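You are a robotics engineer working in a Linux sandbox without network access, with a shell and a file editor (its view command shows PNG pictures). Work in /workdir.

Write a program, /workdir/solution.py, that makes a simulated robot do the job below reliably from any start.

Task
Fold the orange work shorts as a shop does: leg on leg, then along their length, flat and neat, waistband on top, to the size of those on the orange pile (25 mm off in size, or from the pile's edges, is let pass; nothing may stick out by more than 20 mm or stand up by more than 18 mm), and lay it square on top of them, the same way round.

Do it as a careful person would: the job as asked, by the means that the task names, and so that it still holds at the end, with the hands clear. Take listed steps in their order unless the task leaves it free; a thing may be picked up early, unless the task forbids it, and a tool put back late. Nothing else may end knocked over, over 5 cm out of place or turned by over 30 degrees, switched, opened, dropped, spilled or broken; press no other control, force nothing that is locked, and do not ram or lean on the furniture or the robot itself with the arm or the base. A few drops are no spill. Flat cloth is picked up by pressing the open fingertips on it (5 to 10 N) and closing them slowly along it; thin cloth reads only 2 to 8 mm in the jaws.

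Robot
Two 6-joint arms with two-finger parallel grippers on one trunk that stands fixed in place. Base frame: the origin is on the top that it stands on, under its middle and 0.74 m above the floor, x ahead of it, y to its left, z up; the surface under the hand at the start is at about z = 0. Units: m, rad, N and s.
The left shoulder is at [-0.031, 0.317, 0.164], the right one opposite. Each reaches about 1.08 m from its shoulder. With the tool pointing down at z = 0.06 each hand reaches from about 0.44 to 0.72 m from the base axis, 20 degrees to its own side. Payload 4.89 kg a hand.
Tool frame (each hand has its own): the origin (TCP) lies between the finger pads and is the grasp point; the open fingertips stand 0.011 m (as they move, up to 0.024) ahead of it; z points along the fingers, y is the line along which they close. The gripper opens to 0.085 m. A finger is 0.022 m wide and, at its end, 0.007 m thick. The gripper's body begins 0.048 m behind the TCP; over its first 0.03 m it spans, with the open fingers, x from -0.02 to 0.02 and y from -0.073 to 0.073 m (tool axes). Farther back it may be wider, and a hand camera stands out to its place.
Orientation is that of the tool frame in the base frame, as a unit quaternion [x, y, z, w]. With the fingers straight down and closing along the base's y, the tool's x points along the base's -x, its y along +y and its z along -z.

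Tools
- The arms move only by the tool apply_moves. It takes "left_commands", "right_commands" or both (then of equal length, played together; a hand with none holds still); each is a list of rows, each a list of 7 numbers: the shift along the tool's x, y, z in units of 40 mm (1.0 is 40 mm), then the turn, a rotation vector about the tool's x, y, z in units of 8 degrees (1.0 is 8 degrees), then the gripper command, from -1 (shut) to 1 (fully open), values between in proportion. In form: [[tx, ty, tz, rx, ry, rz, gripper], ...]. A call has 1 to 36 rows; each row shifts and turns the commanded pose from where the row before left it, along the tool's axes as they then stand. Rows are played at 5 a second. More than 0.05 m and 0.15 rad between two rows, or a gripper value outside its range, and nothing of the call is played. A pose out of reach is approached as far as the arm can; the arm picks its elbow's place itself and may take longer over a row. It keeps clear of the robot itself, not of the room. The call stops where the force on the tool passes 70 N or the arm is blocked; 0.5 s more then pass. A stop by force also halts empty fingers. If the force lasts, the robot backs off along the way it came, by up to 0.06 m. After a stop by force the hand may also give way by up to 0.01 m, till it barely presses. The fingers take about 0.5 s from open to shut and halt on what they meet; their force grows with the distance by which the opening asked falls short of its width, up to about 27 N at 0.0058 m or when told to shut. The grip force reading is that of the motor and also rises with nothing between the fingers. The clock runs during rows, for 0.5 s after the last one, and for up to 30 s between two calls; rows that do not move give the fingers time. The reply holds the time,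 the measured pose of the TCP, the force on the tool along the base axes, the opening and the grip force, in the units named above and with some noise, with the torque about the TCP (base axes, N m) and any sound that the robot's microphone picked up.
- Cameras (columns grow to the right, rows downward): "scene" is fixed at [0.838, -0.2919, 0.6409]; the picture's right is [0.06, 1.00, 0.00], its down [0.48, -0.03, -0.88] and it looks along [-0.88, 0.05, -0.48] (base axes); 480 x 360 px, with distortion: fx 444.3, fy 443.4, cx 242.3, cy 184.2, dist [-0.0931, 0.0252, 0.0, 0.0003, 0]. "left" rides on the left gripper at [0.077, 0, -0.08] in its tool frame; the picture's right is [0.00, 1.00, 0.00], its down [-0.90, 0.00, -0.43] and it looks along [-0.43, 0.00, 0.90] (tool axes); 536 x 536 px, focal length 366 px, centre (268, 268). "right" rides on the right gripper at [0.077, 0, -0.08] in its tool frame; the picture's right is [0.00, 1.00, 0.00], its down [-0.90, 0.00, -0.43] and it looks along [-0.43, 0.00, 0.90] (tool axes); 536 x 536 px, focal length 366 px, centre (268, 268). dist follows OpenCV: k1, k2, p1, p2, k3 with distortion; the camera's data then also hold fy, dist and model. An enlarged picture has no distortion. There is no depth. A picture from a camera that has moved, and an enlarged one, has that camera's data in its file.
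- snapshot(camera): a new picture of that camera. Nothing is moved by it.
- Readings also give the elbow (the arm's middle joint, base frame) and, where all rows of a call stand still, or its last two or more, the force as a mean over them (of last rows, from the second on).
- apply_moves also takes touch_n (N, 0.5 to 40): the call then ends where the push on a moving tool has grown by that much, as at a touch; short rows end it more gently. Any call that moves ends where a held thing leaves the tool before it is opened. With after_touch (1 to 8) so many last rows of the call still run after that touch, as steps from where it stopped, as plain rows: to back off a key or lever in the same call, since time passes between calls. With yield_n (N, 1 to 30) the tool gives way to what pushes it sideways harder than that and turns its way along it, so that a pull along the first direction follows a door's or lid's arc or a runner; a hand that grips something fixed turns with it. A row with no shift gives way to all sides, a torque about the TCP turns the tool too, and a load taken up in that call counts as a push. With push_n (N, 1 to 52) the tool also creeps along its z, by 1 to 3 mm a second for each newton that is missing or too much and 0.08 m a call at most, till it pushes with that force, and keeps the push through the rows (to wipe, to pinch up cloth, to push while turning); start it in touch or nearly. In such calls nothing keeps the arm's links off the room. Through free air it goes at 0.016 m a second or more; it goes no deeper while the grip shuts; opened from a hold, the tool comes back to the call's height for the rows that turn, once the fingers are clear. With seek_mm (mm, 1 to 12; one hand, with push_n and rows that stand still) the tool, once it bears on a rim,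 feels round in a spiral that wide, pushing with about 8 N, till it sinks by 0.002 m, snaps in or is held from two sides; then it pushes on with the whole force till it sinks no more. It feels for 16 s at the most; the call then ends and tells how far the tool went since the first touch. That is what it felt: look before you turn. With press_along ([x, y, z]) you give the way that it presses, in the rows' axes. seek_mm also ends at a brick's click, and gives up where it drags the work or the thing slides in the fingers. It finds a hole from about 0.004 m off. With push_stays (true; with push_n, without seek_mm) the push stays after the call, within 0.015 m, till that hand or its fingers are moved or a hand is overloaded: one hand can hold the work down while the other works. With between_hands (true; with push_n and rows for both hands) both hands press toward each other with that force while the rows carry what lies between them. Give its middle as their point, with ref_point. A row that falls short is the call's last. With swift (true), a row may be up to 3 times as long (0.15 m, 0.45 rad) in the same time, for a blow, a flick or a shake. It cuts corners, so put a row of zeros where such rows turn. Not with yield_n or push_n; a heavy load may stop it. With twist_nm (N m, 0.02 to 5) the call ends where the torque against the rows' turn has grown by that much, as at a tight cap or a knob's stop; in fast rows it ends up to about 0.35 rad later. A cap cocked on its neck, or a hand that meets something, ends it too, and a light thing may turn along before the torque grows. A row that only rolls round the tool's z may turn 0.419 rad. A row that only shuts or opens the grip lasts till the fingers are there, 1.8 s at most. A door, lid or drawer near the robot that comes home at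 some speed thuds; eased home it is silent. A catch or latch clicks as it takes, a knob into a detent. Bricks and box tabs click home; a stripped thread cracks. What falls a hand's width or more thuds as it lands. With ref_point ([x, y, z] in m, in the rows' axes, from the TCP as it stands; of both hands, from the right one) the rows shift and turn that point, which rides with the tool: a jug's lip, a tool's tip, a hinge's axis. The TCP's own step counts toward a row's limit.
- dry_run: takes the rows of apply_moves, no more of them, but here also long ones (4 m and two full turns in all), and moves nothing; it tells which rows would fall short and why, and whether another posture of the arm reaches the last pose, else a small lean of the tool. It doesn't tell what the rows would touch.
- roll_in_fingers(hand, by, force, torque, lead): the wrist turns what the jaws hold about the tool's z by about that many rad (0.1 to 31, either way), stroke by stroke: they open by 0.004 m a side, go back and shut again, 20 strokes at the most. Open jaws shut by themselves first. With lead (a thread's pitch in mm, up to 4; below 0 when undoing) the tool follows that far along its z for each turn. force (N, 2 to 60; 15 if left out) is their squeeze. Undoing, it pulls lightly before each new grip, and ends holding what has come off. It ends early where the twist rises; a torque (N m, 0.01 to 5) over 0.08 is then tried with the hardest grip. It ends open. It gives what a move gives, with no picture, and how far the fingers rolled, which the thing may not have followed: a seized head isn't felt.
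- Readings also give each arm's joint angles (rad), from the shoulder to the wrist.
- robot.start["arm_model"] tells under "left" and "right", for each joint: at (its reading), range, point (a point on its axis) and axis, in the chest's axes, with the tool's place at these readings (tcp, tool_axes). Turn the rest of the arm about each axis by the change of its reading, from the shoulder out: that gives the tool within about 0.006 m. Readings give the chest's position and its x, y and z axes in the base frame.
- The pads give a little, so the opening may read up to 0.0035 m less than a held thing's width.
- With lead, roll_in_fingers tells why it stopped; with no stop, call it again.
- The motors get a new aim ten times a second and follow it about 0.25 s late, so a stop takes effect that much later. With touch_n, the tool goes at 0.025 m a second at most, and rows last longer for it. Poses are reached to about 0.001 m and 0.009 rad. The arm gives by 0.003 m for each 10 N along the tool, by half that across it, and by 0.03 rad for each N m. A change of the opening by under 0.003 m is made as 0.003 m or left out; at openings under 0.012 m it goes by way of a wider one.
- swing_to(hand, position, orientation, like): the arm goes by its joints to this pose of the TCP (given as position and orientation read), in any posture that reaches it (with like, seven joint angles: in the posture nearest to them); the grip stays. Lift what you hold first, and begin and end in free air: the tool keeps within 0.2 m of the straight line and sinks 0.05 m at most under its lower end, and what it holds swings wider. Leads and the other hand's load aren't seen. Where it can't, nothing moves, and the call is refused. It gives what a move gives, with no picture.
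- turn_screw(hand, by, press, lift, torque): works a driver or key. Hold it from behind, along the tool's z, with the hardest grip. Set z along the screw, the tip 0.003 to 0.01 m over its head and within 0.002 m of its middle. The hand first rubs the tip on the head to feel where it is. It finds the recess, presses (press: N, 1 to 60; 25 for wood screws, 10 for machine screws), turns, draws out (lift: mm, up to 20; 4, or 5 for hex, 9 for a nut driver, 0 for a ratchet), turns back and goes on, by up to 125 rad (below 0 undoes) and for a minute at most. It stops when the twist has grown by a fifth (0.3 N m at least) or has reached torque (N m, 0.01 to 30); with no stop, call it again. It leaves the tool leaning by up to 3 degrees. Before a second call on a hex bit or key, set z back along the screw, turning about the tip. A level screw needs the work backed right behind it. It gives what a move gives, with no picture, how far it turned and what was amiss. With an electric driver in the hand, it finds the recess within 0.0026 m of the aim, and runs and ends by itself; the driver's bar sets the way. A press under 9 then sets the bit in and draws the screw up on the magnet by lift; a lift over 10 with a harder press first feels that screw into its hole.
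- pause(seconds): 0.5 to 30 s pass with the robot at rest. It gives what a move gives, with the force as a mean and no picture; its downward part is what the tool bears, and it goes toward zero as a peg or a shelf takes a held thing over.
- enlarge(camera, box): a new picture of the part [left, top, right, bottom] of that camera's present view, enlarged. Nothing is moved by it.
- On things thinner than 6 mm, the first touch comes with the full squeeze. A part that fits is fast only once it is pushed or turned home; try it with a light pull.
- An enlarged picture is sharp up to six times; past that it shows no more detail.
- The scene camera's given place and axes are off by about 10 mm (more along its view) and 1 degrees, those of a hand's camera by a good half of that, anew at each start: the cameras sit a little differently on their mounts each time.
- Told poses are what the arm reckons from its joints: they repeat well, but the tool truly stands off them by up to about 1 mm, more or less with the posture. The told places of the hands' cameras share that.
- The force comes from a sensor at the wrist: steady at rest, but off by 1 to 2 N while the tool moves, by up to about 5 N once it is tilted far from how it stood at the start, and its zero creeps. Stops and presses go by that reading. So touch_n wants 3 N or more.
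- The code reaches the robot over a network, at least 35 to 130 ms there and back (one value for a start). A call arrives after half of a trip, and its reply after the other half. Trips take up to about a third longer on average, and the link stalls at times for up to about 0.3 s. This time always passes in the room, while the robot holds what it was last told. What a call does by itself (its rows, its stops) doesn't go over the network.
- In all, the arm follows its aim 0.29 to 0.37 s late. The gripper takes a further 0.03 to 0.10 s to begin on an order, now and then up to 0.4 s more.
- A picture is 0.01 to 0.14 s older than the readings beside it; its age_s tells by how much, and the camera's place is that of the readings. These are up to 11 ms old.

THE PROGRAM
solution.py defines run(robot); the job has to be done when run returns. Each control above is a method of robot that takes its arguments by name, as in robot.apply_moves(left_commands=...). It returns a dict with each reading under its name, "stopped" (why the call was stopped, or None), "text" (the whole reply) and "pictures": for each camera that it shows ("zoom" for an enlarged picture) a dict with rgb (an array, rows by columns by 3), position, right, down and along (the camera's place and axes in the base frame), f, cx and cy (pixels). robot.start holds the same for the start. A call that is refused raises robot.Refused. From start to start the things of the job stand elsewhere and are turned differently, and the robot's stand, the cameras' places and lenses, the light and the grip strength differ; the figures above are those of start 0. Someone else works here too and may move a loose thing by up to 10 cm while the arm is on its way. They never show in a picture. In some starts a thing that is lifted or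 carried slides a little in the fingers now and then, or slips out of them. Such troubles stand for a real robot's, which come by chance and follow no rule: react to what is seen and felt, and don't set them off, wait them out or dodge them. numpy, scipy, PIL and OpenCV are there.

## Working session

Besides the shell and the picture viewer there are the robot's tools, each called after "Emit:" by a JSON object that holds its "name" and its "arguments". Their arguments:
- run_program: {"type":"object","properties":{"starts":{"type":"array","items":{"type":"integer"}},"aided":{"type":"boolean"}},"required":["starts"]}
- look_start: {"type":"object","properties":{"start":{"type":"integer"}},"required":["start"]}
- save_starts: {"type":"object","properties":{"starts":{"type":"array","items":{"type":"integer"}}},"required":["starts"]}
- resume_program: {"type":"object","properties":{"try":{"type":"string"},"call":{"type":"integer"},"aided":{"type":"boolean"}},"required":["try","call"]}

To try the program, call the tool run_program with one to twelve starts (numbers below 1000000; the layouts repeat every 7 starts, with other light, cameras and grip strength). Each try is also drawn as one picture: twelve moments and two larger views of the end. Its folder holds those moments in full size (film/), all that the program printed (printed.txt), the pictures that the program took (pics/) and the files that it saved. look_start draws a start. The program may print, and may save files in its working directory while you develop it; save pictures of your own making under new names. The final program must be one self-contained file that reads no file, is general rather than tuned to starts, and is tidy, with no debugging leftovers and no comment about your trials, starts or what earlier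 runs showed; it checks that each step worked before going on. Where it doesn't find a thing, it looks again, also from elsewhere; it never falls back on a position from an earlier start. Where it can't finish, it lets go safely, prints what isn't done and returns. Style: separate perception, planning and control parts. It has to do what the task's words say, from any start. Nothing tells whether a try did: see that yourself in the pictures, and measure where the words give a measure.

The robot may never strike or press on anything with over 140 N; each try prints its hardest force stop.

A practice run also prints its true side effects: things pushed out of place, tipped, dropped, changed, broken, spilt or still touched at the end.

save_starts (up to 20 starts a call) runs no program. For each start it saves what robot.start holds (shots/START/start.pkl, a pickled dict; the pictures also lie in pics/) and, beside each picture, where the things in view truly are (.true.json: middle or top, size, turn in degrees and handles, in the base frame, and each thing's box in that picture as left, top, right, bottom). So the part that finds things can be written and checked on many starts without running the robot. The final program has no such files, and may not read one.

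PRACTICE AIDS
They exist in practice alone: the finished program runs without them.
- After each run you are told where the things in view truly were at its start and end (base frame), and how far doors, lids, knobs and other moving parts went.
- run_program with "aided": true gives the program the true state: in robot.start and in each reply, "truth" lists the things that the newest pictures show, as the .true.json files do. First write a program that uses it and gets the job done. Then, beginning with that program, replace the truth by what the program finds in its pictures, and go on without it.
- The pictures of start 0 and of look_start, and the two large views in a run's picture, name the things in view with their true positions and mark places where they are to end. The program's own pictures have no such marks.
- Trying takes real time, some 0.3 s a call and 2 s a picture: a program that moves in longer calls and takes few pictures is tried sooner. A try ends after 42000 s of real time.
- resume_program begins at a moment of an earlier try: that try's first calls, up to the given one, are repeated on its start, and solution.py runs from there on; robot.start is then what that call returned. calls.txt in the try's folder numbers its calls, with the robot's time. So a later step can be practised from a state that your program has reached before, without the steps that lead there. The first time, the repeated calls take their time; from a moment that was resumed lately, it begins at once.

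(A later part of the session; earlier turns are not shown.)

```bash
cd /workdir; cat dev/head.py dev/dbg.py dev/move.py dev/see.py
```

```text
import cv2
import numpy as np
from scipy import ndimage
from scipy.optimize import least_squares
from scipy.spatial.transform import Rotation as Rot

HANDS = ('left', 'right')
SIDE = {'left': 1, 'right': -1}
OTHER = {'left': 'right', 'right': 'left'}
OPEN = 0.085


def unit(vector):
    vector = np.asarray(vector, float)
    return vector / max(np.linalg.norm(vector), 1e-9)


def bearing(vector):
    return float(np.degrees(np.arctan2(vector[1], vector[0])))


def heading(degrees):
    return np.array([np.cos(np.radians(degrees)), np.sin(np.radians(degrees))])


def wrap(degrees, period=360):
    return (degrees + period / 2) % period - period / 2

import os, re, time, pickle, builtins
_LOG = open('log.txt', 'a') if os.path.basename(os.getcwd()) != 'workdir' else None
np.set_printoptions(precision=3, suppress=True, linewidth=220)
def log(*a): builtins.print(*a, file=_LOG, flush=True)
def start_no():
    m = re.search(r'start(\d+)', os.getcwd()); return int(m.group(1)) if m else int(os.environ.get('ST', 0))
class Spy:
    """logs every call"""
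    def __init__(s, robot):
        s._r = robot; s.start = robot.start; s.Refused = robot.Refused; s.n = 0; s.truth = None; s.pile = None; s.t = robot.start['time']; s.keep(robot.start)
    def keep(s, r):
        if r.get('truth'): s.last = r['truth']
        for t in r.get('truth') or []:
            if t['name'] == 'orange work shorts': s.truth = t
            if t['name'] == 'folded orange shorts' and t['centre'][2] > 0.02: s.pile = t
    def corners(s): return np.array(s.truth['own_corners'])
    def __getattr__(s, name):
        f = getattr(s._r, name)
        def call(**kw):
            t = time.time(); r = f(**kw); s.n += 1; s.keep(r)
            if name == 'apply_moves':
                n = len(kw.get('left_commands') or kw.get('right_commands'))
                notes = [l for l in r.get('text', '').split('\n') if 'short' in l and 'orange' not in l or 'hardest' in l or 'sound' in l]
                log(f"[{s.n}] t={r['time']:.1f} ({n} rows {r['time']-s.t:.1f}s, real {time.time()-t:.0f})", *(f"| {h[0]} {np.array(r[h+'_position'])} F{r[h+'_force']} g{r[h+'_finger_gap']*1000:.1f}" for h in HANDS), (r['stopped'] or '')[:70], ' '.join(notes)[:200])
            elif name == 'snapshot':
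                T = s.truth
                log(f"[{s.n}] snap {kw['camera']}", *(('H', T['own_corners'][:2], 'W', T['own_corners'][2:], 'C', T['neck'], 'top', T['top_z']) if T else ()))
            s.t = r.get('time', s.t)
            return r
        return call

def tip_length(gap):
    """How far the fingertips stand ahead of the TCP at this opening."""
    return 0.024 - 0.0571 * (1 - np.sqrt(1 - (gap / 2 / 0.0571 - 0.109) ** 2))


def tool_axes(yaw, lean=(0, 0)):
    """Fingers down, camera looking toward the bearing `yaw`; `lean` swings the fingers toward +x, +y (degrees)."""
    upright = Rot.from_euler('z', yaw, degrees=True).as_matrix() @ np.diag([-1.0, 1.0, -1.0])
    return Rot.from_rotvec([lean[1], -lean[0], 0], degrees=True).as_matrix() @ upright


def tip_offset(axes, gap):
    """From the TCP to the middle between the fingertips, at the height of their lowest edge."""
    return tip_length(gap) * axes[:, 2] - [0, 0, 0.011 * abs(axes[2, 0]) + gap / 2 * abs(axes[2, 1])]


def pose(xy=None, z=None, yaw=None, lean=None, gap=None):
    """A waypoint of the fingertips [x, y, z, yaw, lean x, lean y, gap]; what is left out stays as it was."""
    parts = zip((xy, z, yaw, lean, gap), (2, 1, 1, 2, 1))
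    return np.concatenate([np.full(n, np.nan) if part is None else np.ravel(part)[:n] for part, n in parts]).astype(float)


class Arms:
    """Turns waypoints into rows of apply_moves and keeps the latest readings."""

    def __init__(self, robot):
        self.robot, self.reading = robot, robot.start
        self.aim = {}
        for hand in HANDS:
            gap = self.gap(hand)
            self.read_aim(hand, gap if gap > 0.02 else 0.0)

    def position(self, hand):
        return np.array(self.reading[hand + '_position'], float)

    def axes(self, hand):
        return Rot.from_quat(self.reading[hand + '_orientation']).as_matrix()

    def gap(self, hand):
        return float(self.reading[hand + '_finger_gap'])

    def force(self, hand):
        return np.array(self.reading[hand + '_force'], float)

    def read_aim(self, hand, gap):
        axes, joints = self.axes(hand), self.reading[hand + '_joint angles']
        along = axes[:, 2]
        lean = unit(along[:2]) * np.degrees(np.arccos(np.clip(-along[2], -1, 1)))
        yaw = bearing(-(tool_axes(0, lean) @ np.diag([-1.0, 1.0, -1.0])).T @ axes[:, 0])
        by_joints = SIDE[hand] * np.degrees(joints[-1] - joints[0])
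        tip = self.position(hand) + tip_offset(axes, gap)
        self.aim[hand] = pose(tip, tip[2], by_joints + wrap(yaw - by_joints), lean, gap)

    def fill(self, hand, waypoints):
        filled = [self.aim[hand]]
        for waypoint in np.atleast_2d(waypoints):
            filled.append(np.where(np.isnan(waypoint), filled[-1], waypoint))
        return np.array(filled)

    def move(self, paths, speed=0.45, ease=1, then=None, **options):
        """Both hands pass through their waypoints together, at up to `speed` m/s; the rows `then` follow."""
        paths = {hand: self.fill(hand, path) for hand, path in paths.items()}
        stride = speed / 5
        cost = 1e-3
        for path in paths.values():
            steps = np.diff(path, axis=0)
            cost = np.maximum(cost, np.linalg.norm(steps[:, :3], axis=1) / stride)
            cost = np.maximum(cost, np.linalg.norm(steps[:, 3:6], axis=1) / min(200 * stride, 22))
        marks = np.r_[0, np.cumsum(cost)]
        count = 0
        pace = np.zeros(0)
        while pace.sum() < marks[-1]:
            count += 1
            pace = np.minimum(1, np.minimum(np.arange(1, count + 1), np.arange(count, 0, -1)) / (ease + 1))
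        moments = np.cumsum(pace) * marks[-1] / pace.sum()
        then = then or {}
        still = [pose()] * max(map(len, then.values()), default=0)
        return self.play({hand: [*np.stack([np.interp(moments, marks, column) for column in path.T], 1),
                                 *then.get(hand, still)] for hand, path in paths.items()}, **options)

    def play(self, paths, **options):
        """One row for each waypoint. Returns why the robot stopped, or None."""
        paths = {hand: self.fill(hand, path)[1:] for hand, path in paths.items()}
        for first in range(0, len(next(iter(paths.values()))), 36):
            parts = {hand: path[first:first + 36] for hand, path in paths.items()}
            rows = {hand + '_commands': self.rows(hand, part) for hand, part in parts.items()}
            every = np.concatenate(list(rows.values()))
            if np.linalg.norm(every[:, :3], axis=1).max() > 1.24 or np.linalg.norm(every[:, 3:6], axis=1).max() > 1.07:
                options['swift'] = True
            self.reading = self.robot.apply_moves(**rows, **options)
            for hand, part in parts.items():
                self.aim[hand] = part[-1]
                tip = self.position(hand) + tip_offset(self.axes(hand), part[-1, 6])
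                if self.reading['stopped'] or np.linalg.norm(tip - part[-1, :3]) > 0.01:
                    self.read_aim(hand, part[-1, 6])
            if self.reading['stopped']:
                return self.reading['stopped']
        return None

    def rows(self, hand, waypoints):
        place, axes = self.position(hand), self.axes(hand)
        rows = []
        for waypoint in waypoints:
            goal = tool_axes(waypoint[3], waypoint[4:6])
            turn = Rot.from_matrix(axes.T @ goal).as_rotvec(degrees=True)
            grip = np.clip(2 * waypoint[6] / OPEN - 1, -1, 1)
            tcp = waypoint[:3] - tip_offset(goal, waypoint[6])
            rows.append([*(axes.T @ (tcp - place) / 0.04).tolist(), *(turn / 8).tolist(), float(grip)])
            place, axes = tcp, goal
        return rows

CAMERA_PLACE = np.array([0.077, 0, -0.08])
CAMERA_AXES = np.array([[0, 1, 0], [-0.903, 0, -0.43], [-0.43, 0, 0.903]]).T
def orange(rgb):
    """Pixels of orange cloth: clearly redder than wood, whatever the light's cast."""
    red, green, blue = np.log(cv2.GaussianBlur(rgb, (0, 0), 0.7).astype(np.float32) + 3).transpose(2, 0, 1)
    redness = red - green - 0.3 * (green - blue)
    plain = (redness < 0.3) & (red > np.log(50))
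    return (redness > (np.median(redness[plain]) if plain.any() else 0.08) + 0.21) & (red > np.log(30))
class View:
    """One picture of a hand camera with its place in the base frame."""
    def __init__(self, picture, hand, gap=OPEN):
        self.rgb, self.hand, self.gap = picture['rgb'], hand, gap
        self.f, self.centre = float(picture['f']), np.array([picture['cx'], picture['cy']], float)
        self.origin = np.array(picture['position'], float)
        self.axes = np.array([picture['right'], picture['down'], picture['along']], float).T
    def corrected(self, error):
        view = object.__new__(View); view.__dict__.update(self.__dict__)
        view.origin = self.origin + self.axes @ error[:3]
        view.axes = self.axes @ Rot.from_rotvec(error[3:]).as_matrix()
        return view
    def pixels(self, points):
        local = (np.asarray(points, float) - self.origin) @ self.axes
        return self.centre + self.f * local[..., :2] / np.maximum(local[..., 2:], 1e-3)
    def on_level(self, pixels, z=0.0):
        flat = (np.asarray(pixels, float) - self.centre) / self.f
        rays = np.concatenate([flat, np.ones_like(flat[..., :1])], -1) @ self.axes.T
        return self.origin + rays * ((z - self.origin[2]) / rays[..., 2:])
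    def clear(self):
        """Pixels that the hand's own fingers leave free."""
        mask = np.ones(self.rgb.shape[:2], np.uint8)
        for sign in (-1, 1):
            inner, tip = self.gap / 2 - 0.004, tip_length(self.gap) + 0.004
            sections = ((tip, inner, inner + 0.017), (tip - 0.035, inner, inner + 0.026), (-0.045, inner, 0.08))
            for near, far in zip(sections, sections[1:]):
                box = np.array([(x, sign * y, z) for z, *ys in (near, far) for y in ys for x in (-0.016, 0.016)])
                local = (box - CAMERA_PLACE) @ CAMERA_AXES
                outline = self.centre + self.f * local[:, :2] / local[:, 2:]
                cv2.fillConvexPoly(mask, cv2.convexHull(outline.astype(np.int32)), 0)
        return mask

class Grid:
    def __init__(self, x0, x1, y0, y1, step):
        self.corner, self.step = np.array([x0, y0]), step
        self.x, self.y = np.meshgrid(np.arange(x0, x1, step), np.arange(y0, y1, step), indexing='ij')
    def sample(self, view, image, z=0.0):
        uv = (view.pixels(np.stack([self.x, self.y, np.full_like(self.x, z)], -1)) - PIX).astype(np.float32)
        return cv2.remap(image, uv[..., 0], uv[..., 1], cv2.INTER_LINEAR)
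    def xy(self, cells):
        return self.corner + self.step * np.asarray(cells, float)[..., ::-1]
    def cells(self, xy):
        return ((np.asarray(xy, float)[..., :2] - self.corner) / self.step)[..., ::-1]
PIX=0.5
def table_matches(views):
    grid = Grid(0.12, 0.55, -0.9, 0.55, 0.0015)
    half, reach = 14, 18
    maps, valid = [], []
    for view in views:
        grey = cv2.cvtColor(view.rgb, cv2.COLOR_RGB2GRAY).astype(np.float32)
        flat = grid.sample(view, grey)
        maps.append(cv2.GaussianBlur(flat, (0, 0), 1.0) - cv2.GaussianBlur(flat, (0, 0), 8))
        bare = view.clear() & ~cv2.dilate(orange(view.rgb).astype(np.uint8), np.ones((15, 15), np.uint8))
        valid.append(cv2.erode(grid.sample(view, bare * 255) // 255, np.ones((2 * half + 5,) * 2, np.uint8)))
    matches = []
    for i in range(len(views)):
        for j in range(i):
            both = valid[i] & valid[j]
            both[:half + reach] = both[-half - reach - 1:] = 0
            both[:, :half + reach] = both[:, -half - reach - 1:] = 0
            corners = cv2.goodFeaturesToTrack(maps[i], 40, 0.05, 20, mask=both, blockSize=9) if both.any() else None
            here, there = [], []
            for c, r in ([] if corners is None else corners.reshape(-1, 2).astype(int)):
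                patch = maps[i][r - half:r + half + 1, c - half:c + half + 1]
                m = half + reach
                score = cv2.matchTemplate(maps[j][r - m:r + m + 1, c - m:c + m + 1], patch, cv2.TM_CCOEFF_NORMED)
                _, best, _, (u, v) = cv2.minMaxLoc(score)
                if best > 0.8 and 0 < min(u, v) and max(u, v) < 2 * reach:
                    peak = lambda a, b, d: 0.5 * (a - d) / (a - 2 * b + d)
                    here.append((c, r))
                    there.append((c - reach + u + peak(*score[v, u - 1:u + 2]), r - reach + v + peak(*score[v - 1:v + 2, u])))
            if here:
                matches.append([(k, views[k].pixels(np.c_[grid.xy(cells), np.zeros(len(cells))])) for k, cells in ((i, here), (j, there))])
    return matches
def mount_errors(views):
    matches = table_matches(views)
    spread = np.tile([0.004] * 3 + [0.008] * 3, 2)
    def misfit(x):
        errors = dict(zip(('left', 'right'), (x * spread).reshape(2, 6)))
        fixed = [view.corrected(errors[view.hand]) for view in views]
        gaps = [(fixed[i].on_level(a) - fixed[j].on_level(b))[:, :2].ravel() / 0.001 for (i, a), (j, b) in matches]
        return np.concatenate(gaps + [x])
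    fit = least_squares(misfit, np.zeros(12), loss='soft_l1')
    mount_errors.info=(len(fit.fun)//2, np.median(np.abs(misfit(np.zeros(12)))), np.median(np.abs(fit.fun)))
    return dict(zip(('left', 'right'), (fit.x * spread).reshape(2, 6)))

BENCH = Grid(0.0, 0.6, -0.5, 0.62, 0.002)
def footprint(views, grid=BENCH, z=0.004):
    """Cells that look orange in every view that shows them."""
    votes = np.zeros(grid.x.shape, int); vetoes = votes.copy()
    for view in views:
        both = grid.sample(view, np.dstack([view.clear(), orange(view.rgb)]).astype(np.uint8) * 255, z)
        shown, cloth = both[..., 0] == 255, both[..., 1] > 127
        votes += shown & cloth; vetoes += shown & ~cloth
    return cv2.morphologyEx(((votes > 0) & (vetoes == 0)).astype(np.uint8), cv2.MORPH_OPEN, np.ones((3, 3), np.uint8))
def blob_points(mask, grid=BENCH):
    count, labels, stats, _ = cv2.connectedComponentsWithStats(mask)
    if count < 2: return np.zeros((0, 2))
    chosen = labels == 1 + np.argmax(stats[1:, cv2.CC_STAT_AREA])
    return np.stack([grid.x[chosen], grid.y[chosen]], 1)
def far_tip(points, direction):
    """The outermost point along `direction`, and the way from it into the cloth."""
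    reach = points @ direction
    tip = points[reach > reach.max() - 0.003].mean(0)
    near = points[np.linalg.norm(points - tip, axis=1) < 0.06]
    return tip, unit(near.mean(0) - tip)
```

```bash
cd /workdir; cat dev/shape.py dev/job.py dev/stagea.py
```

```text
def left_of(vector):
    return np.array([-vector[1], vector[0]])


def along_line(corners, step=0.01):
    corners = np.asarray(corners, float)
    run = np.r_[0, np.cumsum(np.linalg.norm(np.diff(corners, axis=0), axis=1))]
    return np.stack([np.interp(np.arange(0, run[-1], step), run, column) for column in corners.T], 1)


# Outlines in the shorts' own axes: u across from the centre seam, v down from the waist edge.
SEAM = np.array([(0.181, 0), (0.183, 0.036), (0.211, 0.086), (0.24, 0.146), (0.261, 0.206), (0.277, 0.266),
                 (0.288, 0.32), (0.29, 0.48)])
WAIST_SHAPE = along_line(np.r_[SEAM[3::-1] * (-1, 1), SEAM[:4]])
STRIP_SHAPE = along_line(np.r_[[(0.03, 0.48), (0, 0.29), (0, 0)], SEAM, [(0.03, 0.48)]])
PILE_SHAPE = along_line([(0, 0.266), (0, 0), (0.19, 0), (0.19, 0.04), (0.205, 0.066), (0.284, 0.066), (0.3, 0.076),
                         (0.3, 0.226), (0.266, 0.266), (0, 0.266)])


class Frame:
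    """Where a pair of shorts lies: the middle of its waist edge, and the bearing from there to the legs."""

    def __init__(self, origin, angle):
        self.origin, self.angle = np.array(origin, float), float(angle)
        self.v = heading(angle)
        self.u = left_of(self.v)

    def at(self, uv):
        return self.origin + np.asarray(uv, float) @ np.array([self.u, self.v])

    def own(self, xy):
        return (np.asarray(xy, float) - self.origin) @ np.array([self.u, self.v]).T


class Patch:
    """One piece of orange cloth, seen from above."""

    def __init__(self, mask, grid):
        self.grid, self.mask = grid, mask.astype(np.uint8)
        self.points = np.stack([grid.x[mask], grid.y[mask]], 1)
        self.area = len(self.points) * grid.step ** 2
        contours = cv2.findContours(self.mask, cv2.RETR_EXTERNAL, cv2.CHAIN_APPROX_NONE)[0]
        self.contour = max(contours, key=len)
        self.rim = grid.xy(self.contour[:, 0])
        self.field = grid.step * (ndimage.distance_transform_edt(~mask) - ndimage.distance_transform_edt(mask))

    def outside(self, xy):
        """How far these points lie outside the cloth (below 0 inside it)."""
        return ndimage.map_coordinates(self.field, np.moveaxis(self.grid.cells(xy)[..., ::-1], -1, 0), order=1, mode='nearest')

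    def fit(self, shape, angles=range(0, 360, 5)):
        """The frame that lays `shape` best on the rim, and the share of the shape that it then meets."""
        tries = []
        for angle in angles:
            frame = Frame((0, 0), angle)
            own = frame.own(self.rim)
            across = np.arange(own[:, 0].min() - shape[:, 0].min() - 0.03, own[:, 0].max() - shape[:, 0].max() + 0.03, 0.01)
            origins = np.array([frame.at((u, own[:, 1].min() + v)) for u in across for v in (0.003, 0.015)])
            if len(origins):
                costs = np.minimum(np.abs(self.outside(origins[:, None] + frame.at(shape))), 0.02).mean(1)
                tries.append((costs.min(), *origins[costs.argmin()], angle / 300))
        if not tries:
            return None, 0.0

        def misfit(x):
            return self.outside(Frame(x[:2], x[2] * 300).at(shape))
        fits = [least_squares(misfit, start[1:], loss='cauchy', f_scale=0.004, diff_step=1e-3, max_nfev=25) for start in sorted(tries)[:4]]
        best = min(fits, key=lambda fit: fit.cost)
        return Frame(best.x[:2], wrap(best.x[2] * 300)), float(np.mean(np.abs(best.fun) < 0.008))

    def span(self, frame, v):
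        """The least and the greatest u of the cloth on the line v."""
        own = frame.own(self.points)
        row = own[np.abs(own[:, 1] - v) < 0.004, 0]
        return (row.min(), row.max()) if len(row) else (0.0, 0.0)

    def inner_hems(self, frame, margin=0.035):
        """The crotch, and the two sides of the gap between the legs, `margin` above the hems."""
        defects = cv2.convexityDefects(self.contour, np.sort(cv2.convexHull(self.contour, returnPoints=False), axis=0))
        for first, last, deepest, depth in sorted([] if defects is None else defects[:, 0], key=lambda d: -d[3]):
            crotch = self.rim[deepest]
            u, v = frame.own(crotch)
            if depth / 256 * self.grid.step > 0.08 and abs(u) < 0.07 and 0.22 < v < 0.42:
                count, sides = len(self.rim), []
                down = unit(crotch - frame.origin)
                for step, end in ((-1, first), (1, last)):
                    edge = self.rim[(deepest + step * np.arange(1 + (step * (end - deepest)) % count)) % count]
                    reach = (edge - frame.origin) @ down
                    hem = reach[np.abs((edge - crotch) @ left_of(down)) < 0.09].max()
                    sides.append(edge[np.argmax(reach > hem - margin)])
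                return crotch, sorted(sides, key=lambda side: side @ frame.u)
        return None


def patches(views, grid=BENCH, z=0.004):
    """The pieces of orange cloth in view, largest first."""
    count, labels, stats, _ = cv2.connectedComponentsWithStats(footprint(views, grid, z))
    sizes = stats[1:, cv2.CC_STAT_AREA] * grid.step ** 2
    return [Patch(labels == 1 + i, grid) for i in np.argsort(-sizes) if sizes[i] > 0.01]
REST = {h: [pose()] for h in HANDS}
class Job:
    def __init__(s, robot):
        s.robot = robot; s.arms = Arms(robot); s.errors = {h: np.zeros(6) for h in HANDS}
    def look(s, hand):
        return View(s.robot.snapshot(camera=hand)['pictures'][hand], hand, s.arms.gap(hand)).corrected(s.errors[hand])
    def both(s): return [s.look(h) for h in HANDS]
    def zooms(s, view, size=170):
        m = cv2.morphologyEx((orange(view.rgb) & (view.clear() > 0)).astype(np.uint8), cv2.MORPH_OPEN, np.ones((5, 5), np.uint8)); m[400:] = 0
        n, l, st, _ = cv2.connectedComponentsWithStats(m)
        if n < 2: return
        k = 1 + np.argmax(st[1:, 4]); x, y, w, h = st[k, :4]; m = l == k
        for v in np.linspace(max(0, min(y - 5, 536 - size)), min(536 - size, max(0, y + h + 5 - size)), int(np.ceil((h + 10) / size))):
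            for u in np.linspace(max(0, min(x - 5, 536 - size)), min(536 - size, max(0, x + w + 5 - size)), int(np.ceil((w + 10) / size))):
                if m[int(v):int(v) + size, int(u):int(u) + size].sum() > 300: s.robot.enlarge(camera=view.hand, box=[int(u), int(v), int(u) + size, int(v) + size])
    def survey(s):
        a = s.arms; views = []
        a.move({h: pose(z=0.41, gap=OPEN) for h in HANDS}, ease=0)
        a.move({'left': pose((0.35, 0.2), 0.29, 40), 'right': pose((0.25, -0.62), 0.47, -90)}, 0.6, then=REST); views += s.both()
        a.move({'left': pose((0.33, 0.22), 0.24, -20), 'right': pose((0.36, -0.3), 0.26, 0)}, 0.6, then=REST); views += s.both()
        a.move({h: pose((0.33, 0.22 * SIDE[h]), 0.49, -90 * SIDE[h]) for h in HANDS}, 0.6, then=REST); views += s.both()
        s.errors = mount_errors(views); log('calib', mount_errors.info[0]); pickle.dump(s.errors, open('errors.pkl', 'wb'))
    def pinch(s, spots, gap=0.07, z=0.0, via=None, lean=None):
        a = s.arms; rows = {}
        for h, (xy, yaw) in spots.items():
            rows[h] = [pose(z=z + d) for d in (0.03, 0.01, 0, 0)]
            rows[h] += [pose(xy + 0.0015 * k * heading(yaw), gap=g) for g, k in zip(np.linspace(gap, 0, 5)[1:], (1, -1, 1, -1))] + [pose(xy)]
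        if a.move({h: (via or {}).get(h, []) + [pose(xy, 0.062 + z, yaw, (lean or {}).get(h, (0, 0)), gap)] for h, (xy, yaw) in spots.items()}, 0.5, then=rows): return False
        return all(a.gap(h) > 0.001 for h in spots)
    def release_rows(s, z=0.004, gap=0.045):
        return [pose(z=z + 0.004), pose(z=z, gap=gap / 2), pose(gap=gap), pose(), pose(z=z + 0.03), pose(z=z + 0.07)]
    def overview(s, zoom=False, label='', y=0.0, x=0.35, via=None):
        s.arms.move({h: (via or {}).get(h, []) + [pose((x, y + 0.15 * SIDE[h]), 0.45, -90 * SIDE[h], (0, 0), OPEN)] for h in HANDS}, 0.6, then=REST)
        log('OVER', label); views = s.both()
        if zoom:
            for v in views: s.zooms(v)
        return views
    def tip(s, views, direction, y0=-0.45, x0=0.12):
        m = footprint(views); m[(BENCH.y < y0) | (BENCH.x < x0)] = 0
        tip, inward = far_tip(blob_points(m), np.array(direction, float))
        C = s.robot.corners(); d = np.linalg.norm(C - np.r_[tip, 0], axis=1); i = int(np.argmin(d))
        log('TIP', tip, round(bearing(inward)), 'HHWW'[i] + str(i), round(d[i], 3))
        return tip, inward, i
    def stretch(s, most, force=5):
        a = s.arms; line = a.aim['left'][:3] - a.aim['right'][:3]; d = np.linalg.norm(line)
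        a.move({h: pose(*np.split(a.aim[h][:3] + SIDE[h] * unit(line) * max(most - d, 0.002) / 2, [2])) for h in HANDS}, 0.12, ease=0, touch_n=force)
        d = np.linalg.norm(a.aim['left'][:3] - a.aim['right'][:3]); log('SPAN', round(d, 3)); return d
    def shake(s, hands, dx=0.04):
        a = s.arms
        a.play({h: [pose(a.aim[h][:2] + (k * dx, 0)) for k in (-1, -1, 0, 0, -1, -1, 0, 0, 0)] for h in hands})
    def scene(s, label): log('SCENE', label); s.robot.snapshot(camera='scene')
def yaw_near(yaw, hand): return -90 * SIDE[hand] + wrap(yaw + 90 * SIDE[hand])
def chain(*steps): return {h: [st[h] for st in steps] for h in steps[0]}
def pair(x, y, z, half, **kw): return {h: pose((x, y + SIDE[h] * half), z, **kw) for h in HANDS}
def left_of(v): return np.array([-v[1], v[0]])
def to_waistband(job, xy, z, yaw):
    a = job.arms
    if not job.pinch({'right': (np.array(xy), yaw)}, OPEN, z, {'right': [pose(xy, 0.28, yaw)]}): return
    a.move({'right': [pose((0.26, -0.14), 0.28), pose((0.33, -0.03), 0.68, 90, (0, 25)), pose((0.35, -0.075), 0.56, lean=(0, 15)), pose((0.41, -0.56), 0.2, lean=(0, 0))],
            'left': [pose(), pose((0.36, 0.35), 0.41), pose(), pose((0.36, 0.0), 0.35)]}, 0.45, then=REST)
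    tip, inward, i = job.tip([job.look('left')], (0, 1))
    if not job.pinch({'left': (tip + 0.025 * inward, yaw_near(bearing(inward), 'left'))}): return
    a.move({'right': [pose((0.43, -0.46), 0.14), pose(z=0.19, gap=OPEN), pose(z=0.34), pose((0.38, -0.35), 0.41), pose(), pose((0.36, 0.0), 0.35)],
            'left': [pose(), pose(), pose((0.34, -0.02), 0.28, -90), pose((0.32, 0.006), 0.73, lean=(0, -35)), pose((0.33, 0.07), 0.655, lean=(0, -25)), pose((0.38, 0.70), 0.236, lean=(0, 0))]}, 0.45, then=REST)
    tip, inward, i = job.tip([job.look('right')], (0, -1))
    H = job.robot.corners()[:2, :2]; H = H[np.argmin(H[:, 1])]
    if np.linalg.norm(H - tip) > 0.04: tip = H - 0.01 * inward
    if not job.pinch({'right': (tip + 0.025 * inward, yaw_near(bearing(inward), 'right'))}): return
    a.move({'left': [pose((0.40, 0.55), 0.43), pose((0.49, 0.305), 0.52, -90)], 'right': [pose((0.40, 0.02), 0.28), pose((0.49, -0.305), 0.52, 90)]}, 0.45, then=REST)
    half = 0.307
    job.scene('HH')
    a.move(chain(pair(0.53, 0, 0.476, half), pair(0.52, 0, 0.406, half), pair(0.21, 0, 0.236, half), pair(0.17, 0, 0.176, 0.2)), 0.3,
           then={h: [pose(z=0.2, gap=OPEN), pose(z=0.22), pose(z=0.25)] for h in HANDS})
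    return True
```

```bash
cd /workdir; cat dev/head.py dev/dbg.py dev/move.py dev/see.py dev/shape.py dev/job.py dev/stagea.py dev/e9.py > solution.py; python3 -c "import ast;ast.parse(open('solution.py').read())"; cat dev/ov.py
```

```text
exec(open('/workdir/dev/show.py').read())
def overs(run):
    L=open(run+'/log.txt').read().split('\n'); out={}
    for i,l in enumerate(L):
        if l.startswith('OVER'):
            ks=[int(re.match(r'\[(\d+)\]',x)[1]) for x in L[i+1:i+3] if re.match(r'\[(\d+)\] snap',x)]
            out.setdefault(l.split()[1] if len(l.split())>1 else '',[]).append(ks)
    return out
if __name__=='__main__':
    rn,label=sys.argv[1],sys.argv[2]; ims=[]
    for run in sorted(glob.glob(f'/workdir/runs/{rn}_*'),key=lambda r:int(r.split('start')[1])):
        o=overs(run)
        for ks in o.get(label,[]):
            V=views(run);T=truths(run)
            ims.append(plan([V[k] for k in ks],T=T.get(ks[-1]),label=run.split('start')[1]+label))
    save(tile(ims,3 if len(ims)<10 else 4),'/workdir/pics/a.png')
```

Emit:
{"name": "run_program", "arguments": {"starts": [60,61,62,63,64,65,66,67,68,69,70,71], "aided": true}}

```text
start 60: the program ran to its end; ended at 77 s after 54 calls; force stops 0; side effects: none; picture: runs/015_start60/film.png
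truly, at the start (base frame, m): orange work shorts middle [0.077, -0.173, 0.03], its own corners (two of the hem, then the upper outer ends) [[0.02, -0.175, 0.001], [0.109, -0.068, 0.002], [0.053, -0.143, 0.029], [0.187, -0.122, 0.002]], the middle of its top edge [0.156, -0.108, 0.002], 22% lying open
truly, at the end (base frame, m): orange work shorts middle [0.403, 0.107, 0.012], its own corners (two of the hem, then the upper outer ends) [[0.505, 0.183, 0.039], [0.476, 0.241, 0.001], [0.178, 0.144, 0.011], [0.405, -0.118, 0.023]], the middle of its top edge [0.277, 0.014, 0.011], 44% lying open

start 61: the program ran to its end; ended at 78 s after 56 calls; force stops 0; side effects: none; picture: runs/015_start61/film.png
truly, at the start (base frame, m): orange work shorts middle [0.077, -0.173, 0.03], its own corners (two of the hem, then the upper outer ends) [[0.02, -0.175, 0.001], [0.109, -0.068, 0.002], [0.053, -0.143, 0.029], [0.187, -0.122, 0.002]], the middle of its top edge [0.156, -0.108, 0.002], 22% lying open; folded orange shorts middle [0.132, -0.688, 0.024], turned -77.0 degrees
truly, at the end (base frame, m): orange work shorts middle [0.463, 0.409, 0.008], its own corners (two of the hem, then the upper outer ends) [[0.381, 0.298, 0.001], [0.58, 0.33, -0.034], [0.48, 0.565, -0.09], [0.458, 0.513, -0.089]], the middle of its top edge [0.313, 0.536, -0.038], 30% lying open

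start 62: the program ran to its end; ended at 58 s after 36 calls; force stops 0; side effects: none; picture: runs/015_start62/film.png
truly, at the start (base frame, m): orange work shorts middle [0.077, -0.173, 0.03], its own corners (two of the hem, then the upper outer ends) [[0.02, -0.175, 0.001], [0.109, -0.068, 0.002], [0.053, -0.143, 0.029], [0.187, -0.122, 0.002]], the middle of its top edge [0.156, -0.108, 0.002], 22% lying open
truly, at the end (base frame, m): orange work shorts middle [0.337, 0.002, 0.007], its own corners (two of the hem, then the upper outer ends) [[0.521, -0.285, 0.002], [0.505, 0.244, 0.001], [0.245, 0.213, 0.029], [0.101, -0.119, 0.019]], the middle of its top edge [0.157, 0.051, 0.012], 79% lying open

start 63: the program ran to its end; ended at 77 s after 56 calls; force stops 0; side effects: none; picture: runs/015_start63/film.png
truly, at the start (base frame, m): orange work shorts middle [0.077, -0.173, 0.03], its own corners (two of the hem, then the upper outer ends) [[0.02, -0.175, 0.001], [0.109, -0.068, 0.002], [0.053, -0.143, 0.029], [0.187, -0.122, 0.002]], the middle of its top edge [0.156, -0.108, 0.002], 22% lying open; folded orange shorts middle [0.207, -0.687, 0.024], turned -84.0 degrees; folded orange shorts middle [0.19, -0.699, 0.008], turned -86.0 degrees
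truly, at the end (base frame, m): orange work shorts middle [0.466, 0.331, 0.018], its own corners (two of the hem, then the upper outer ends) [[0.519, 0.102, 0.007], [0.564, 0.232, 0.002], [0.525, 0.501, 0.028], [0.485, 0.494, 0.013]], the middle of its top edge [0.45, 0.471, 0.003], 39% lying open

start 64: the program ran to its end; ended at 78 s after 56 calls; force stops 0; side effects: none; picture: runs/015_start64/film.png
truly, at the start (base frame, m): orange work shorts middle [0.077, -0.173, 0.03], its own corners (two of the hem, then the upper outer ends) [[0.02, -0.175, 0.001], [0.109, -0.068, 0.002], [0.053, -0.143, 0.029], [0.187, -0.122, 0.002]], the middle of its top edge [0.156, -0.108, 0.002], 22% lying open
truly, at the end (base frame, m): orange work shorts middle [0.457, 0.317, 0.016], its own corners (two of the hem, then the upper outer ends) [[0.499, 0.049, 0.011], [0.504, 0.256, 0.001], [0.503, 0.52, 0.018], [0.493, 0.477, 0.003]], the middle of its top edge [0.519, 0.431, 0.003], 45% lying open

start 65: the program ran to its end; ended at 75 s after 56 calls; force stops 0; side effects: none; picture: runs/015_start65/film.png
truly, at the start (base frame, m): orange work shorts middle [0.077, -0.173, 0.03], its own corners (two of the hem, then the upper outer ends) [[0.02, -0.175, 0.001], [0.109, -0.068, 0.002], [0.053, -0.143, 0.029], [0.187, -0.122, 0.002]], the middle of its top edge [0.156, -0.108, 0.002], 22% lying open
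truly, at the end (base frame, m): orange work shorts middle [0.461, 0.311, 0.016], its own corners (two of the hem, then the upper outer ends) [[0.514, 0.059, 0.01], [0.55, 0.228, 0.001], [0.512, 0.503, 0.032], [0.494, 0.481, 0.007]], the middle of its top edge [0.538, 0.484, 0.019], 44% lying open

start 66: the program ran to its end; ended at 38 s after 23 calls; force stops 0; side effects: none; picture: runs/015_start66/film.png
truly, at the start (base frame, m): orange work shorts middle [0.077, -0.173, 0.03], its own corners (two of the hem, then the upper outer ends) [[0.02, -0.175, 0.001], [0.109, -0.068, 0.002], [0.053, -0.143, 0.029], [0.187, -0.122, 0.002]], the middle of its top edge [0.156, -0.108, 0.002], 22% lying open
truly, at the end (base frame, m): orange work shorts middle [0.166, -0.062, 0.017], its own corners (two of the hem, then the upper outer ends) [[0.179, -0.264, 0.01], [0.216, 0.311, 0.007], [0.275, -0.051, 0.002], [0.093, -0.292, 0.016]], the middle of its top edge [0.229, -0.182, 0.001], 39% lying open

start 67: the program ran to its end; ended at 76 s after 56 calls; force stops 0; side effects: none; picture: runs/015_start67/film.png
truly, at the start (base frame, m): orange work shorts middle [0.077, -0.173, 0.03], its own corners (two of the hem, then the upper outer ends) [[0.02, -0.175, 0.001], [0.109, -0.068, 0.002], [0.053, -0.143, 0.029], [0.187, -0.122, 0.002]], the middle of its top edge [0.156, -0.108, 0.002], 22% lying open; folded orange shorts middle [0.206, -0.673, 0.024], turned -77.0 degrees; folded orange shorts middle [0.192, -0.682, 0.008], turned -79.0 degrees
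truly, at the end (base frame, m): orange work shorts middle [0.431, 0.339, 0.011], its own corners (two of the hem, then the upper outer ends) [[0.493, 0.06, 0.004], [0.487, 0.236, 0.004], [0.487, 0.555, -0.049], [0.447, 0.519, -0.014]], the middle of its top edge [0.313, 0.527, -0.05], 44% lying open

start 68: the program ran to its end; ended at 85 s after 56 calls; force stops 0; side effects: none; picture: runs/015_start68/film.png
truly, at the start (base frame, m): orange work shorts middle [0.077, -0.173, 0.03], its own corners (two of the hem, then the upper outer ends) [[0.02, -0.175, 0.001], [0.109, -0.068, 0.002], [0.053, -0.143, 0.029], [0.187, -0.122, 0.002]], the middle of its top edge [0.156, -0.108, 0.002], 22% lying open; folded orange shorts middle [0.132, -0.688, 0.024], turned -77.0 degrees; folded orange shorts middle [0.117, -0.696, 0.008], turned -79.0 degrees
truly, at the end (base frame, m): orange work shorts middle [0.439, 0.348, 0.008], its own corners (two of the hem, then the upper outer ends) [[0.504, 0.096, 0.015], [0.47, 0.265, 0.002], [0.487, 0.547, -0.066], [0.481, 0.516, -0.027]], the middle of its top edge [0.323, 0.55, -0.032], 43% lying open

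start 69: the program ran to its end; ended at 77 s after 56 calls; force stops 0; side effects: none; picture: runs/015_start69/film.png
truly, at the start (base frame, m): orange work shorts middle [0.077, -0.173, 0.03], its own corners (two of the hem, then the upper outer ends) [[0.02, -0.175, 0.001], [0.109, -0.068, 0.002], [0.053, -0.143, 0.029], [0.187, -0.122, 0.002]], the middle of its top edge [0.156, -0.108, 0.002], 22% lying open; folded orange shorts middle [0.077, -0.68, 0.024], turned -88.0 degrees; folded orange shorts middle [0.058, -0.694, 0.008], turned -90.0 degrees
truly, at the end (base frame, m): orange work shorts middle [0.452, 0.304, 0.017], its own corners (two of the hem, then the upper outer ends) [[0.509, 0.029, 0.008], [0.548, 0.214, 0.002], [0.499, 0.512, 0.021], [0.498, 0.468, 0.012]], the middle of its top edge [0.506, 0.393, 0.003], 44% lying open

start 70: the program ran to its end; ended at 80 s after 56 calls; force stops 0; side effects: none; picture: runs/015_start70/film.png
truly, at the start (base frame, m): orange work shorts middle [0.077, -0.173, 0.03], its own corners (two of the hem, then the upper outer ends) [[0.02, -0.175, 0.001], [0.109, -0.068, 0.002], [0.053, -0.143, 0.029], [0.187, -0.122, 0.002]], the middle of its top edge [0.156, -0.108, 0.002], 22% lying open
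truly, at the end (base frame, m): orange work shorts middle [0.449, 0.451, -0.005], its own corners (two of the hem, then the upper outer ends) [[0.271, 0.34, 0.013], [0.529, 0.315, 0.003], [0.483, 0.557, -0.129], [0.463, 0.503, -0.122]], the middle of its top edge [0.313, 0.526, -0.077], 27% lying open

start 71: the program ran to its end; ended at 78 s after 56 calls; force stops 0; side effects: none; picture: runs/015_start71/film.png
truly, at the start (base frame, m): orange work shorts middle [0.077, -0.173, 0.03], its own corners (two of the hem, then the upper outer ends) [[0.02, -0.175, 0.001], [0.109, -0.068, 0.002], [0.053, -0.143, 0.029], [0.187, -0.122, 0.002]], the middle of its top edge [0.156, -0.108, 0.002], 22% lying open
truly, at the end (base frame, m): orange work shorts middle [0.36, -0.013, 0.008], its own corners (two of the hem, then the upper outer ends) [[0.527, -0.274, 0.002], [0.49, 0.256, 0.004], [0.111, 0.095, 0.031], [0.224, -0.141, 0.025]], the middle of its top edge [0.147, -0.079, 0.007], 79% lying open
```

```bash
cd /workdir; for s in 60 61 62 63 64 65 66 67 68 69 70 71; do echo == $s; grep -E '^[A-Z]' runs/015_start$s/log.txt | grep -vE 'OVER|SCENE|HANG|LETGO' | cut -c1-220; done; cat runs/015_start63/log.txt | cut -c1-250 | tail -42
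```

```text
== 60
TIP [ 0.394 -0.201] -96 H1 0.016
TIP [0.276 0.135] 67 H0 0.042
WAIST [ 0.463 -0.028] 178.5951228881097 1.0
SPAN 0.332
FLAT 0.84 area 0.20904399999999998 top [ 0.111 -0.051] crotch [0.376 0.002] notch [ 0.53  -0.032] [0.528 0.064] 0.09602083107326247
STRIP [0.399 0.304] -113.3349654918458 0.24475524475524477 u -0.15266330280169543 0.28314584718604635 v -0.0008569081937124853 0.40333448405567707 truth [ 0.146  0.069  0.096  0.027 -0.139  0.234  0.173  0.385]
== 61
TIP [ 0.411 -0.191] -98 H1 0.017
TIP [0.31  0.135] 81 H0 0.045
WAIST [ 0.445 -0.012] -178.2373257791154 1.0
SPAN 0.328
FLAT 0.9 area 0.213276 top [ 0.101 -0.006] crotch [ 0.386 -0.004] notch [ 0.544 -0.044] [0.544 0.048] 0.09200000000000003
STRIP [0.294 0.504] -77.32008866967625 0.22377622377622378 u -0.009000672828253604 0.25080445042494176 v -0.006124569125687938 0.36572898488115413 truth [ 0.04   0.22   0.241  0.233  0.195 -0.018  0.162  0.028]
== 62
TIP [ 0.393 -0.201] -95 H1 0.018
TIP [0.333 0.109] 93 H0 0.015
WAIST [ 0.454 -0.032] 177.33688016890022 1.0
SPAN 0.329
== 63
TIP [ 0.427 -0.187] -99 H1 0.013
TIP [0.353 0.109] 97 H0 0.015
WAIST [0.475 0.011] -178.1297041503492 0.8985507246376812
SPAN 0.325
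FLAT 0.83 area 0.202064 top [0.132 0.05 ] crotch [ 0.382 -0.008] notch [ 0.538 -0.054] [0.526 0.028] 0.08287339742040267
STRIP [0.434 0.546] -118.29166024372654 0.32167832167832167 u -0.08748972786285292 0.28253423057938154 v -0.004627435008188043 0.42747182457736543 truth [ 0.285  0.351  0.263  0.215  0.101 -0.003  0.069  0.022]
== 64
TIP [ 0.439 -0.195] -100 H1 0.018
TIP [0.466 0.143] 95 H0 0.048
WAIST [ 0.433 -0.03 ] -179.73626103311676 1.0
SPAN 0.339
FLAT 0.9 area 0.22785999999999998 top [0.089 0.   ] crotch [ 0.37  -0.006] notch [ 0.52 -0.06] [0.524 0.034] 0.09408506789071264
STRIP [0.328 0.537] -92.30712708011059 0.4405594405594406 u -0.0335512002740871 0.25891624730444895 v 0.00044194174567462437 0.47954092779607854 truth [0.19  0.48  0.187 0.273 0.175 0.01  0.167 0.053]
== 65
TIP [ 0.421 -0.187] -95 H1 0.017
TIP [0.276 0.129] 90 H0 0.054
WAIST [0.483 0.018] -174.38892688236922 1.0
SPAN 0.325
FLAT 0.93 area 0.219912 top [ 0.097 -0.006] crotch [ 0.382 -0.004] notch [ 0.516 -0.04 ] [0.516 0.042] 0.08200000000000002
STRIP [0.321 0.525] -89.59270622221024 0.34965034965034963 u -0.049728155752181494 0.2626667042130391 v 0.0008095603708281533 0.4660915943725192 truth [0.19  0.467 0.227 0.298 0.191 0.023 0.173 0.045]
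== 66
TIP [ 0.445 -0.197] -98 H1 0.016
TIP [0.36  0.151] 85 H0 0.037
WAIST [0.08  0.041] -8.762782201825985 0.6231884057971014
== 67
TIP [ 0.455 -0.199] -97 H1 0.015
TIP [0.294 0.145] 80 H0 0.043
WAIST [0.462 0.008] -177.12929255246638 0.9710144927536232
SPAN 0.329
FLAT 0.72 area 0.213832 top [ 0.103 -0.011] crotch [ 0.384 -0.016] notch [ 0.536 -0.06 ] [0.532 0.03 ] 0.0900888450364417
STRIP [0.39  0.583] -111.98847734536918 0.2867132867132867 u -0.04381596441344359 0.2965454993724344 v 0.00891811884450473 0.48380508796510685 truth [ 0.291  0.446  0.22   0.285  0.1   -0.01   0.077  0.038]
== 68
TIP [ 0.412 -0.189] -93 H1 0.018
TIP [0.46  0.137] 91 H0 0.032
WAIST [ 0.42  -0.057] 173.23204745645387 0.9855072463768116
SPAN 0.332
FLAT 0.86 area 0.22558799999999998 top [ 0.087 -0.006] crotch [0.368 0.008] notch [ 0.532 -0.056] [0.52  0.062] 0.11860860002546195
STRIP [0.395 0.604] -111.64693055561189 0.2727272727272727 u -0.041529561980443955 0.2998551247923208 v 0.023700863141510528 0.49326003137310753 truth [0.289 0.432 0.195 0.287 0.107 0.019 0.113 0.05 ]
== 69
TIP [ 0.44  -0.197] -97 H1 0.014
TIP [0.338 0.117] 97 H0 0.017
WAIST [ 0.427 -0.044] 173.23685846460933 1.0
SPAN 0.327
FLAT 0.91 area 0.205816 top [ 0.11  -0.007] crotch [0.388 0.008] notch [ 0.52 -0.03] [0.542 0.05 ] 0.08296987405076618
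STRIP [0.362 0.569] -106.25065635054214 0.3986013986013986 u -0.02699254921243964 0.29277897307897205 v 0.014549612005203993 0.48175287186308857 truth [0.293 0.477 0.278 0.289 0.148 0.016 0.159 0.059]
== 70
TIP [ 0.422 -0.195] -100 H1 0.017
TIP [0.284 0.119] 72 H0 0.05
WAIST [ 0.458 -0.021] 179.15931320141 0.9855072463768116
SPAN 0.331
FLAT 0.64 area 0.200088 top [0.133 0.048] crotch [ 0.366 -0.002] notch [ 0.526 -0.052] [0.512 0.038] 0.09108238029388563
STRIP [0.395 0.61 ] -116.76233935584469 0.25874125874125875 u -0.004184272875352412 0.2745414581502779 v 0.0004548197490242942 0.3003941324711531 truth [0.011 0.297 0.252 0.203 0.102 0.008 0.109 0.065]
== 71
TIP [ 0.391 -0.201] -96 H1 0.016
TIP [0.294 0.133] 69 H0 0.02
WAIST [ 0.479 -0.006] -179.23325691551827 0.9130434782608695
SPAN 0.336
FLAT 0.75 area 0.193656 top [ 0.143 -0.054] crotch [0.4   0.002] notch [ 0.506 -0.022] [0.55  0.066] 0.09838699100999079
STRIP [0.084 0.147] -73.0245657186378 0.27972027972027974 u -0.005332826268100534 0.4770296335786727 v -0.038220479726764206 0.5807809408896539 truth [0.301 0.533 0.42  0.015 0.011 0.058 0.05  0.317]
[19] snap scene H [[0.498, -0.331, 0.536], [0.495, 0.334, 0.535]] W [[0.444, 0.178, 0.111], [0.461, -0.156, 0.102]] C [0.476, 0.007, 0.109] top 0.548
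[20] t=37.1 (15 rows 4.4s, real 126) | l [0.17  0.2   0.261] F[-0.6, -0.4, -0.2] g84.8 | r [ 0.172 -0.199  0.259] F[0.2, 0.3, -0.5] g85.3  
[21] t=38.8 (5 rows 1.7s, real 6) | l [0.35  0.152 0.462] F[-0.7, 0.3, -0.5] g84.8 | r [ 0.35  -0.149  0.462] F[-0.5, 0.0, -0.3] g85.3  
OVER HH
[22] snap left H [[0.203, -0.307, 0.01], [0.144, 0.325, 0.005]] W [[0.466, 0.189, 0.004], [0.464, -0.139, 0.001]] C [0.475, 0.009, 0.002] top 0.049
[23] snap right H [[0.203, -0.307, 0.01], [0.144, 0.325, 0.005]] W [[0.466, 0.189, 0.004], [0.464, -0.139, 0.001]] C [0.475, 0.009, 0.002] top 0.049
WAIST [0.475 0.011] -178.1297041503492 0.8985507246376812
[24] t=42.8 (15 rows 4.0s, real 63) | l [0.46  0.165 0.027] F[-2.1, 0.0, 12.1] g9.1 | r [ 0.471 -0.139  0.027] F[-2.1, -1.1, 8.3] g8.1  
[25] t=45.1 (8 rows 2.3s, real 60) | l [0.447 0.15  0.549] F[-0.3, -0.9, -1.1] g9.1 | r [ 0.447 -0.149  0.55 ] F[-0.2, 0.6, -1.2] g8.1  
[26] t=46.8 (2 rows 1.7s, real 34) | l [0.449 0.163 0.552] F[-0.7, -4.1, -0.7] g9.1 | r [ 0.449 -0.163  0.551] F[-0.1, 3.3, -1.0] g6.5 stopped in row 1 (left hand): the force on the tool changed by as much 
SPAN 0.325
[27] t=49.3 (9 rows 2.5s, real 48) | l [0.449 0.163 0.553] F[-0.7, -3.7, -1.1] g9.1 | r [ 0.449 -0.162  0.552] F[-0.3, 3.1, -1.5] g6.5  
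HANG
[28] snap left H [[0.446, -0.186, 0.051], [0.445, 0.246, 0.057]] W [[0.459, 0.179, 0.537], [0.468, -0.162, 0.525]] C [0.456, -0.005, 0.533] top 0.543
[29] snap right H [[0.447, -0.183, 0.051], [0.446, 0.238, 0.056]] W [[0.459, 0.179, 0.537], [0.468, -0.162, 0.525]] C [0.456, -0.005, 0.533] top 0.543
[30] t=52.9 (14 rows 3.6s, real 80) | l [0.119 0.152 0.044] F[0.7, 0.1, 0.0] g9.1 | r [ 0.121 -0.16   0.042] F[0.6, 0.7, 0.5] g6.0  
[31] t=55.4 (9 rows 2.5s, real 63) | l [0.121 0.151 0.092] F[0.0, 0.5, -0.2] g84.8 | r [ 0.12  -0.161  0.093] F[0.0, 0.7, -0.7] g85.3  
LETGO
[32] snap left H [[0.481, -0.198, 0.002], [0.51, 0.274, 0.005]] W [[0.16, 0.165, 0.09], [0.175, -0.165, 0.083]] C [0.126, -0.006, 0.043] top 0.09
[33] snap right H [[0.481, -0.198, 0.002], [0.51, 0.274, 0.005]] W [[0.16, 0.165, 0.09], [0.175, -0.165, 0.082]] C [0.126, -0.006, 0.042] top 0.09
[34] t=57.4 (6 rows 2.0s, real 44) | l [0.32  0.151 0.461] F[-0.6, -0.4, 0.1] g84.8 | r [ 0.322 -0.15   0.46 ] F[0.0, -0.1, 0.0] g85.3  
OVER flat
[35] snap left H [[0.47, -0.197, 0.002], [0.51, 0.274, 0.005]] W [[0.197, 0.224, 0.023], [0.117, -0.111, 0.028]] C [0.131, 0.047, 0.012] top 0.04
[36] snap right H [[0.47, -0.197, 0.002], [0.51, 0.274, 0.005]] W [[0.197, 0.224, 0.023], [0.117, -0.111, 0.028]] C [0.131, 0.047, 0.012] top 0.04
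FLAT 0.83 area 0.202064 top [0.132 0.05 ] crotch [ 0.382 -0.008] notch [ 0.538 -0.054] [0.526 0.028] 0.08287339742040267
[37] t=63.7 (24 rows 6.3s, real 111) | l [0.19  0.037 0.028] F[-1.6, 1.0, 9.9] g7.5 | r [0.523 0.006 0.028] F[1.4, -1.0, 6.2] g5.7  
[38] t=67.6 (16 rows 3.9s, real 102) | l [0.499 0.468 0.355] F[-0.7, 0.5, -0.6] g3.1 | r [0.501 0.131 0.333] F[-0.3, -0.1, -0.7] g2.1  
HANG
[39] snap left H [[0.54, 0.101, 0.07], [0.562, 0.231, 0.003]] W [[0.497, 0.474, 0.14], [0.472, 0.468, 0.175]] C [0.451, 0.467, 0.045] top 0.35
[40] snap right H [[0.548, 0.109, 0.07], [0.562, 0.231, 0.003]] W [[0.497, 0.474, 0.14], [0.472, 0.468, 0.175]] C [0.453, 0.467, 0.044] top 0.35
SCENE mountain
[41] snap scene H [[0.555, 0.117, 0.071], [0.562, 0.231, 0.003]] W [[0.5, 0.474, 0.14], [0.474, 0.469, 0.175]] C [0.458, 0.467, 0.043] top 0.35
[42] t=70.5 (10 rows 2.9s, real 86) | l [0.337 0.509 0.042] F[0.5, 1.5, 0.7] g3.1 | r [0.296 0.172 0.042] F[0.8, 0.0, 0.3] g2.1  
[43] t=73.0 (9 rows 2.5s, real 55) | l [0.316 0.511 0.106] F[-0.3, 1.2, -0.1] g60.3 | r [0.275 0.171 0.103] F[0.4, 0.3, -0.1] g60.8  
LETGO
[44] snap left H [[0.519, 0.102, 0.007], [0.564, 0.232, 0.002]] W [[0.525, 0.501, 0.028], [0.485, 0.494, 0.013]] C [0.45, 0.471, 0.003] top 0.059
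[45] snap right H [[0.519, 0.102, 0.007], [0.564, 0.232, 0.002]] W [[0.525, 0.501, 0.028], [0.485, 0.494, 0.013]] C [0.45, 0.471, 0.003] top 0.059
[46] t=76.2 (12 rows 3.2s, real 10) | l [0.42  0.471 0.461] F[0.0, -0.5, 0.4] g84.0 | r [0.42  0.171 0.461] F[0.1, -0.4, -0.5] g84.0  
OVER half
[47] snap left H [[0.519, 0.102, 0.007], [0.564, 0.232, 0.002]] W [[0.525, 0.501, 0.028], [0.485, 0.494, 0.013]] C [0.45, 0.471, 0.003] top 0.059
[48] snap right H [[0.519, 0.102, 0.007], [0.564, 0.232, 0.002]] W [[0.525, 0.501, 0.028], [0.485, 0.494, 0.013]] C [0.45, 0.471, 0.003] top 0.059
STRIP [0.434 0.546] -118.29166024372654 0.32167832167832167 u -0.08748972786285292 0.28253423057938154 v -0.004627435008188043 0.42747182457736543 truth [ 0.285  0.351  0.263  0.215  0.101 -0.003  0.069  0.022]
```

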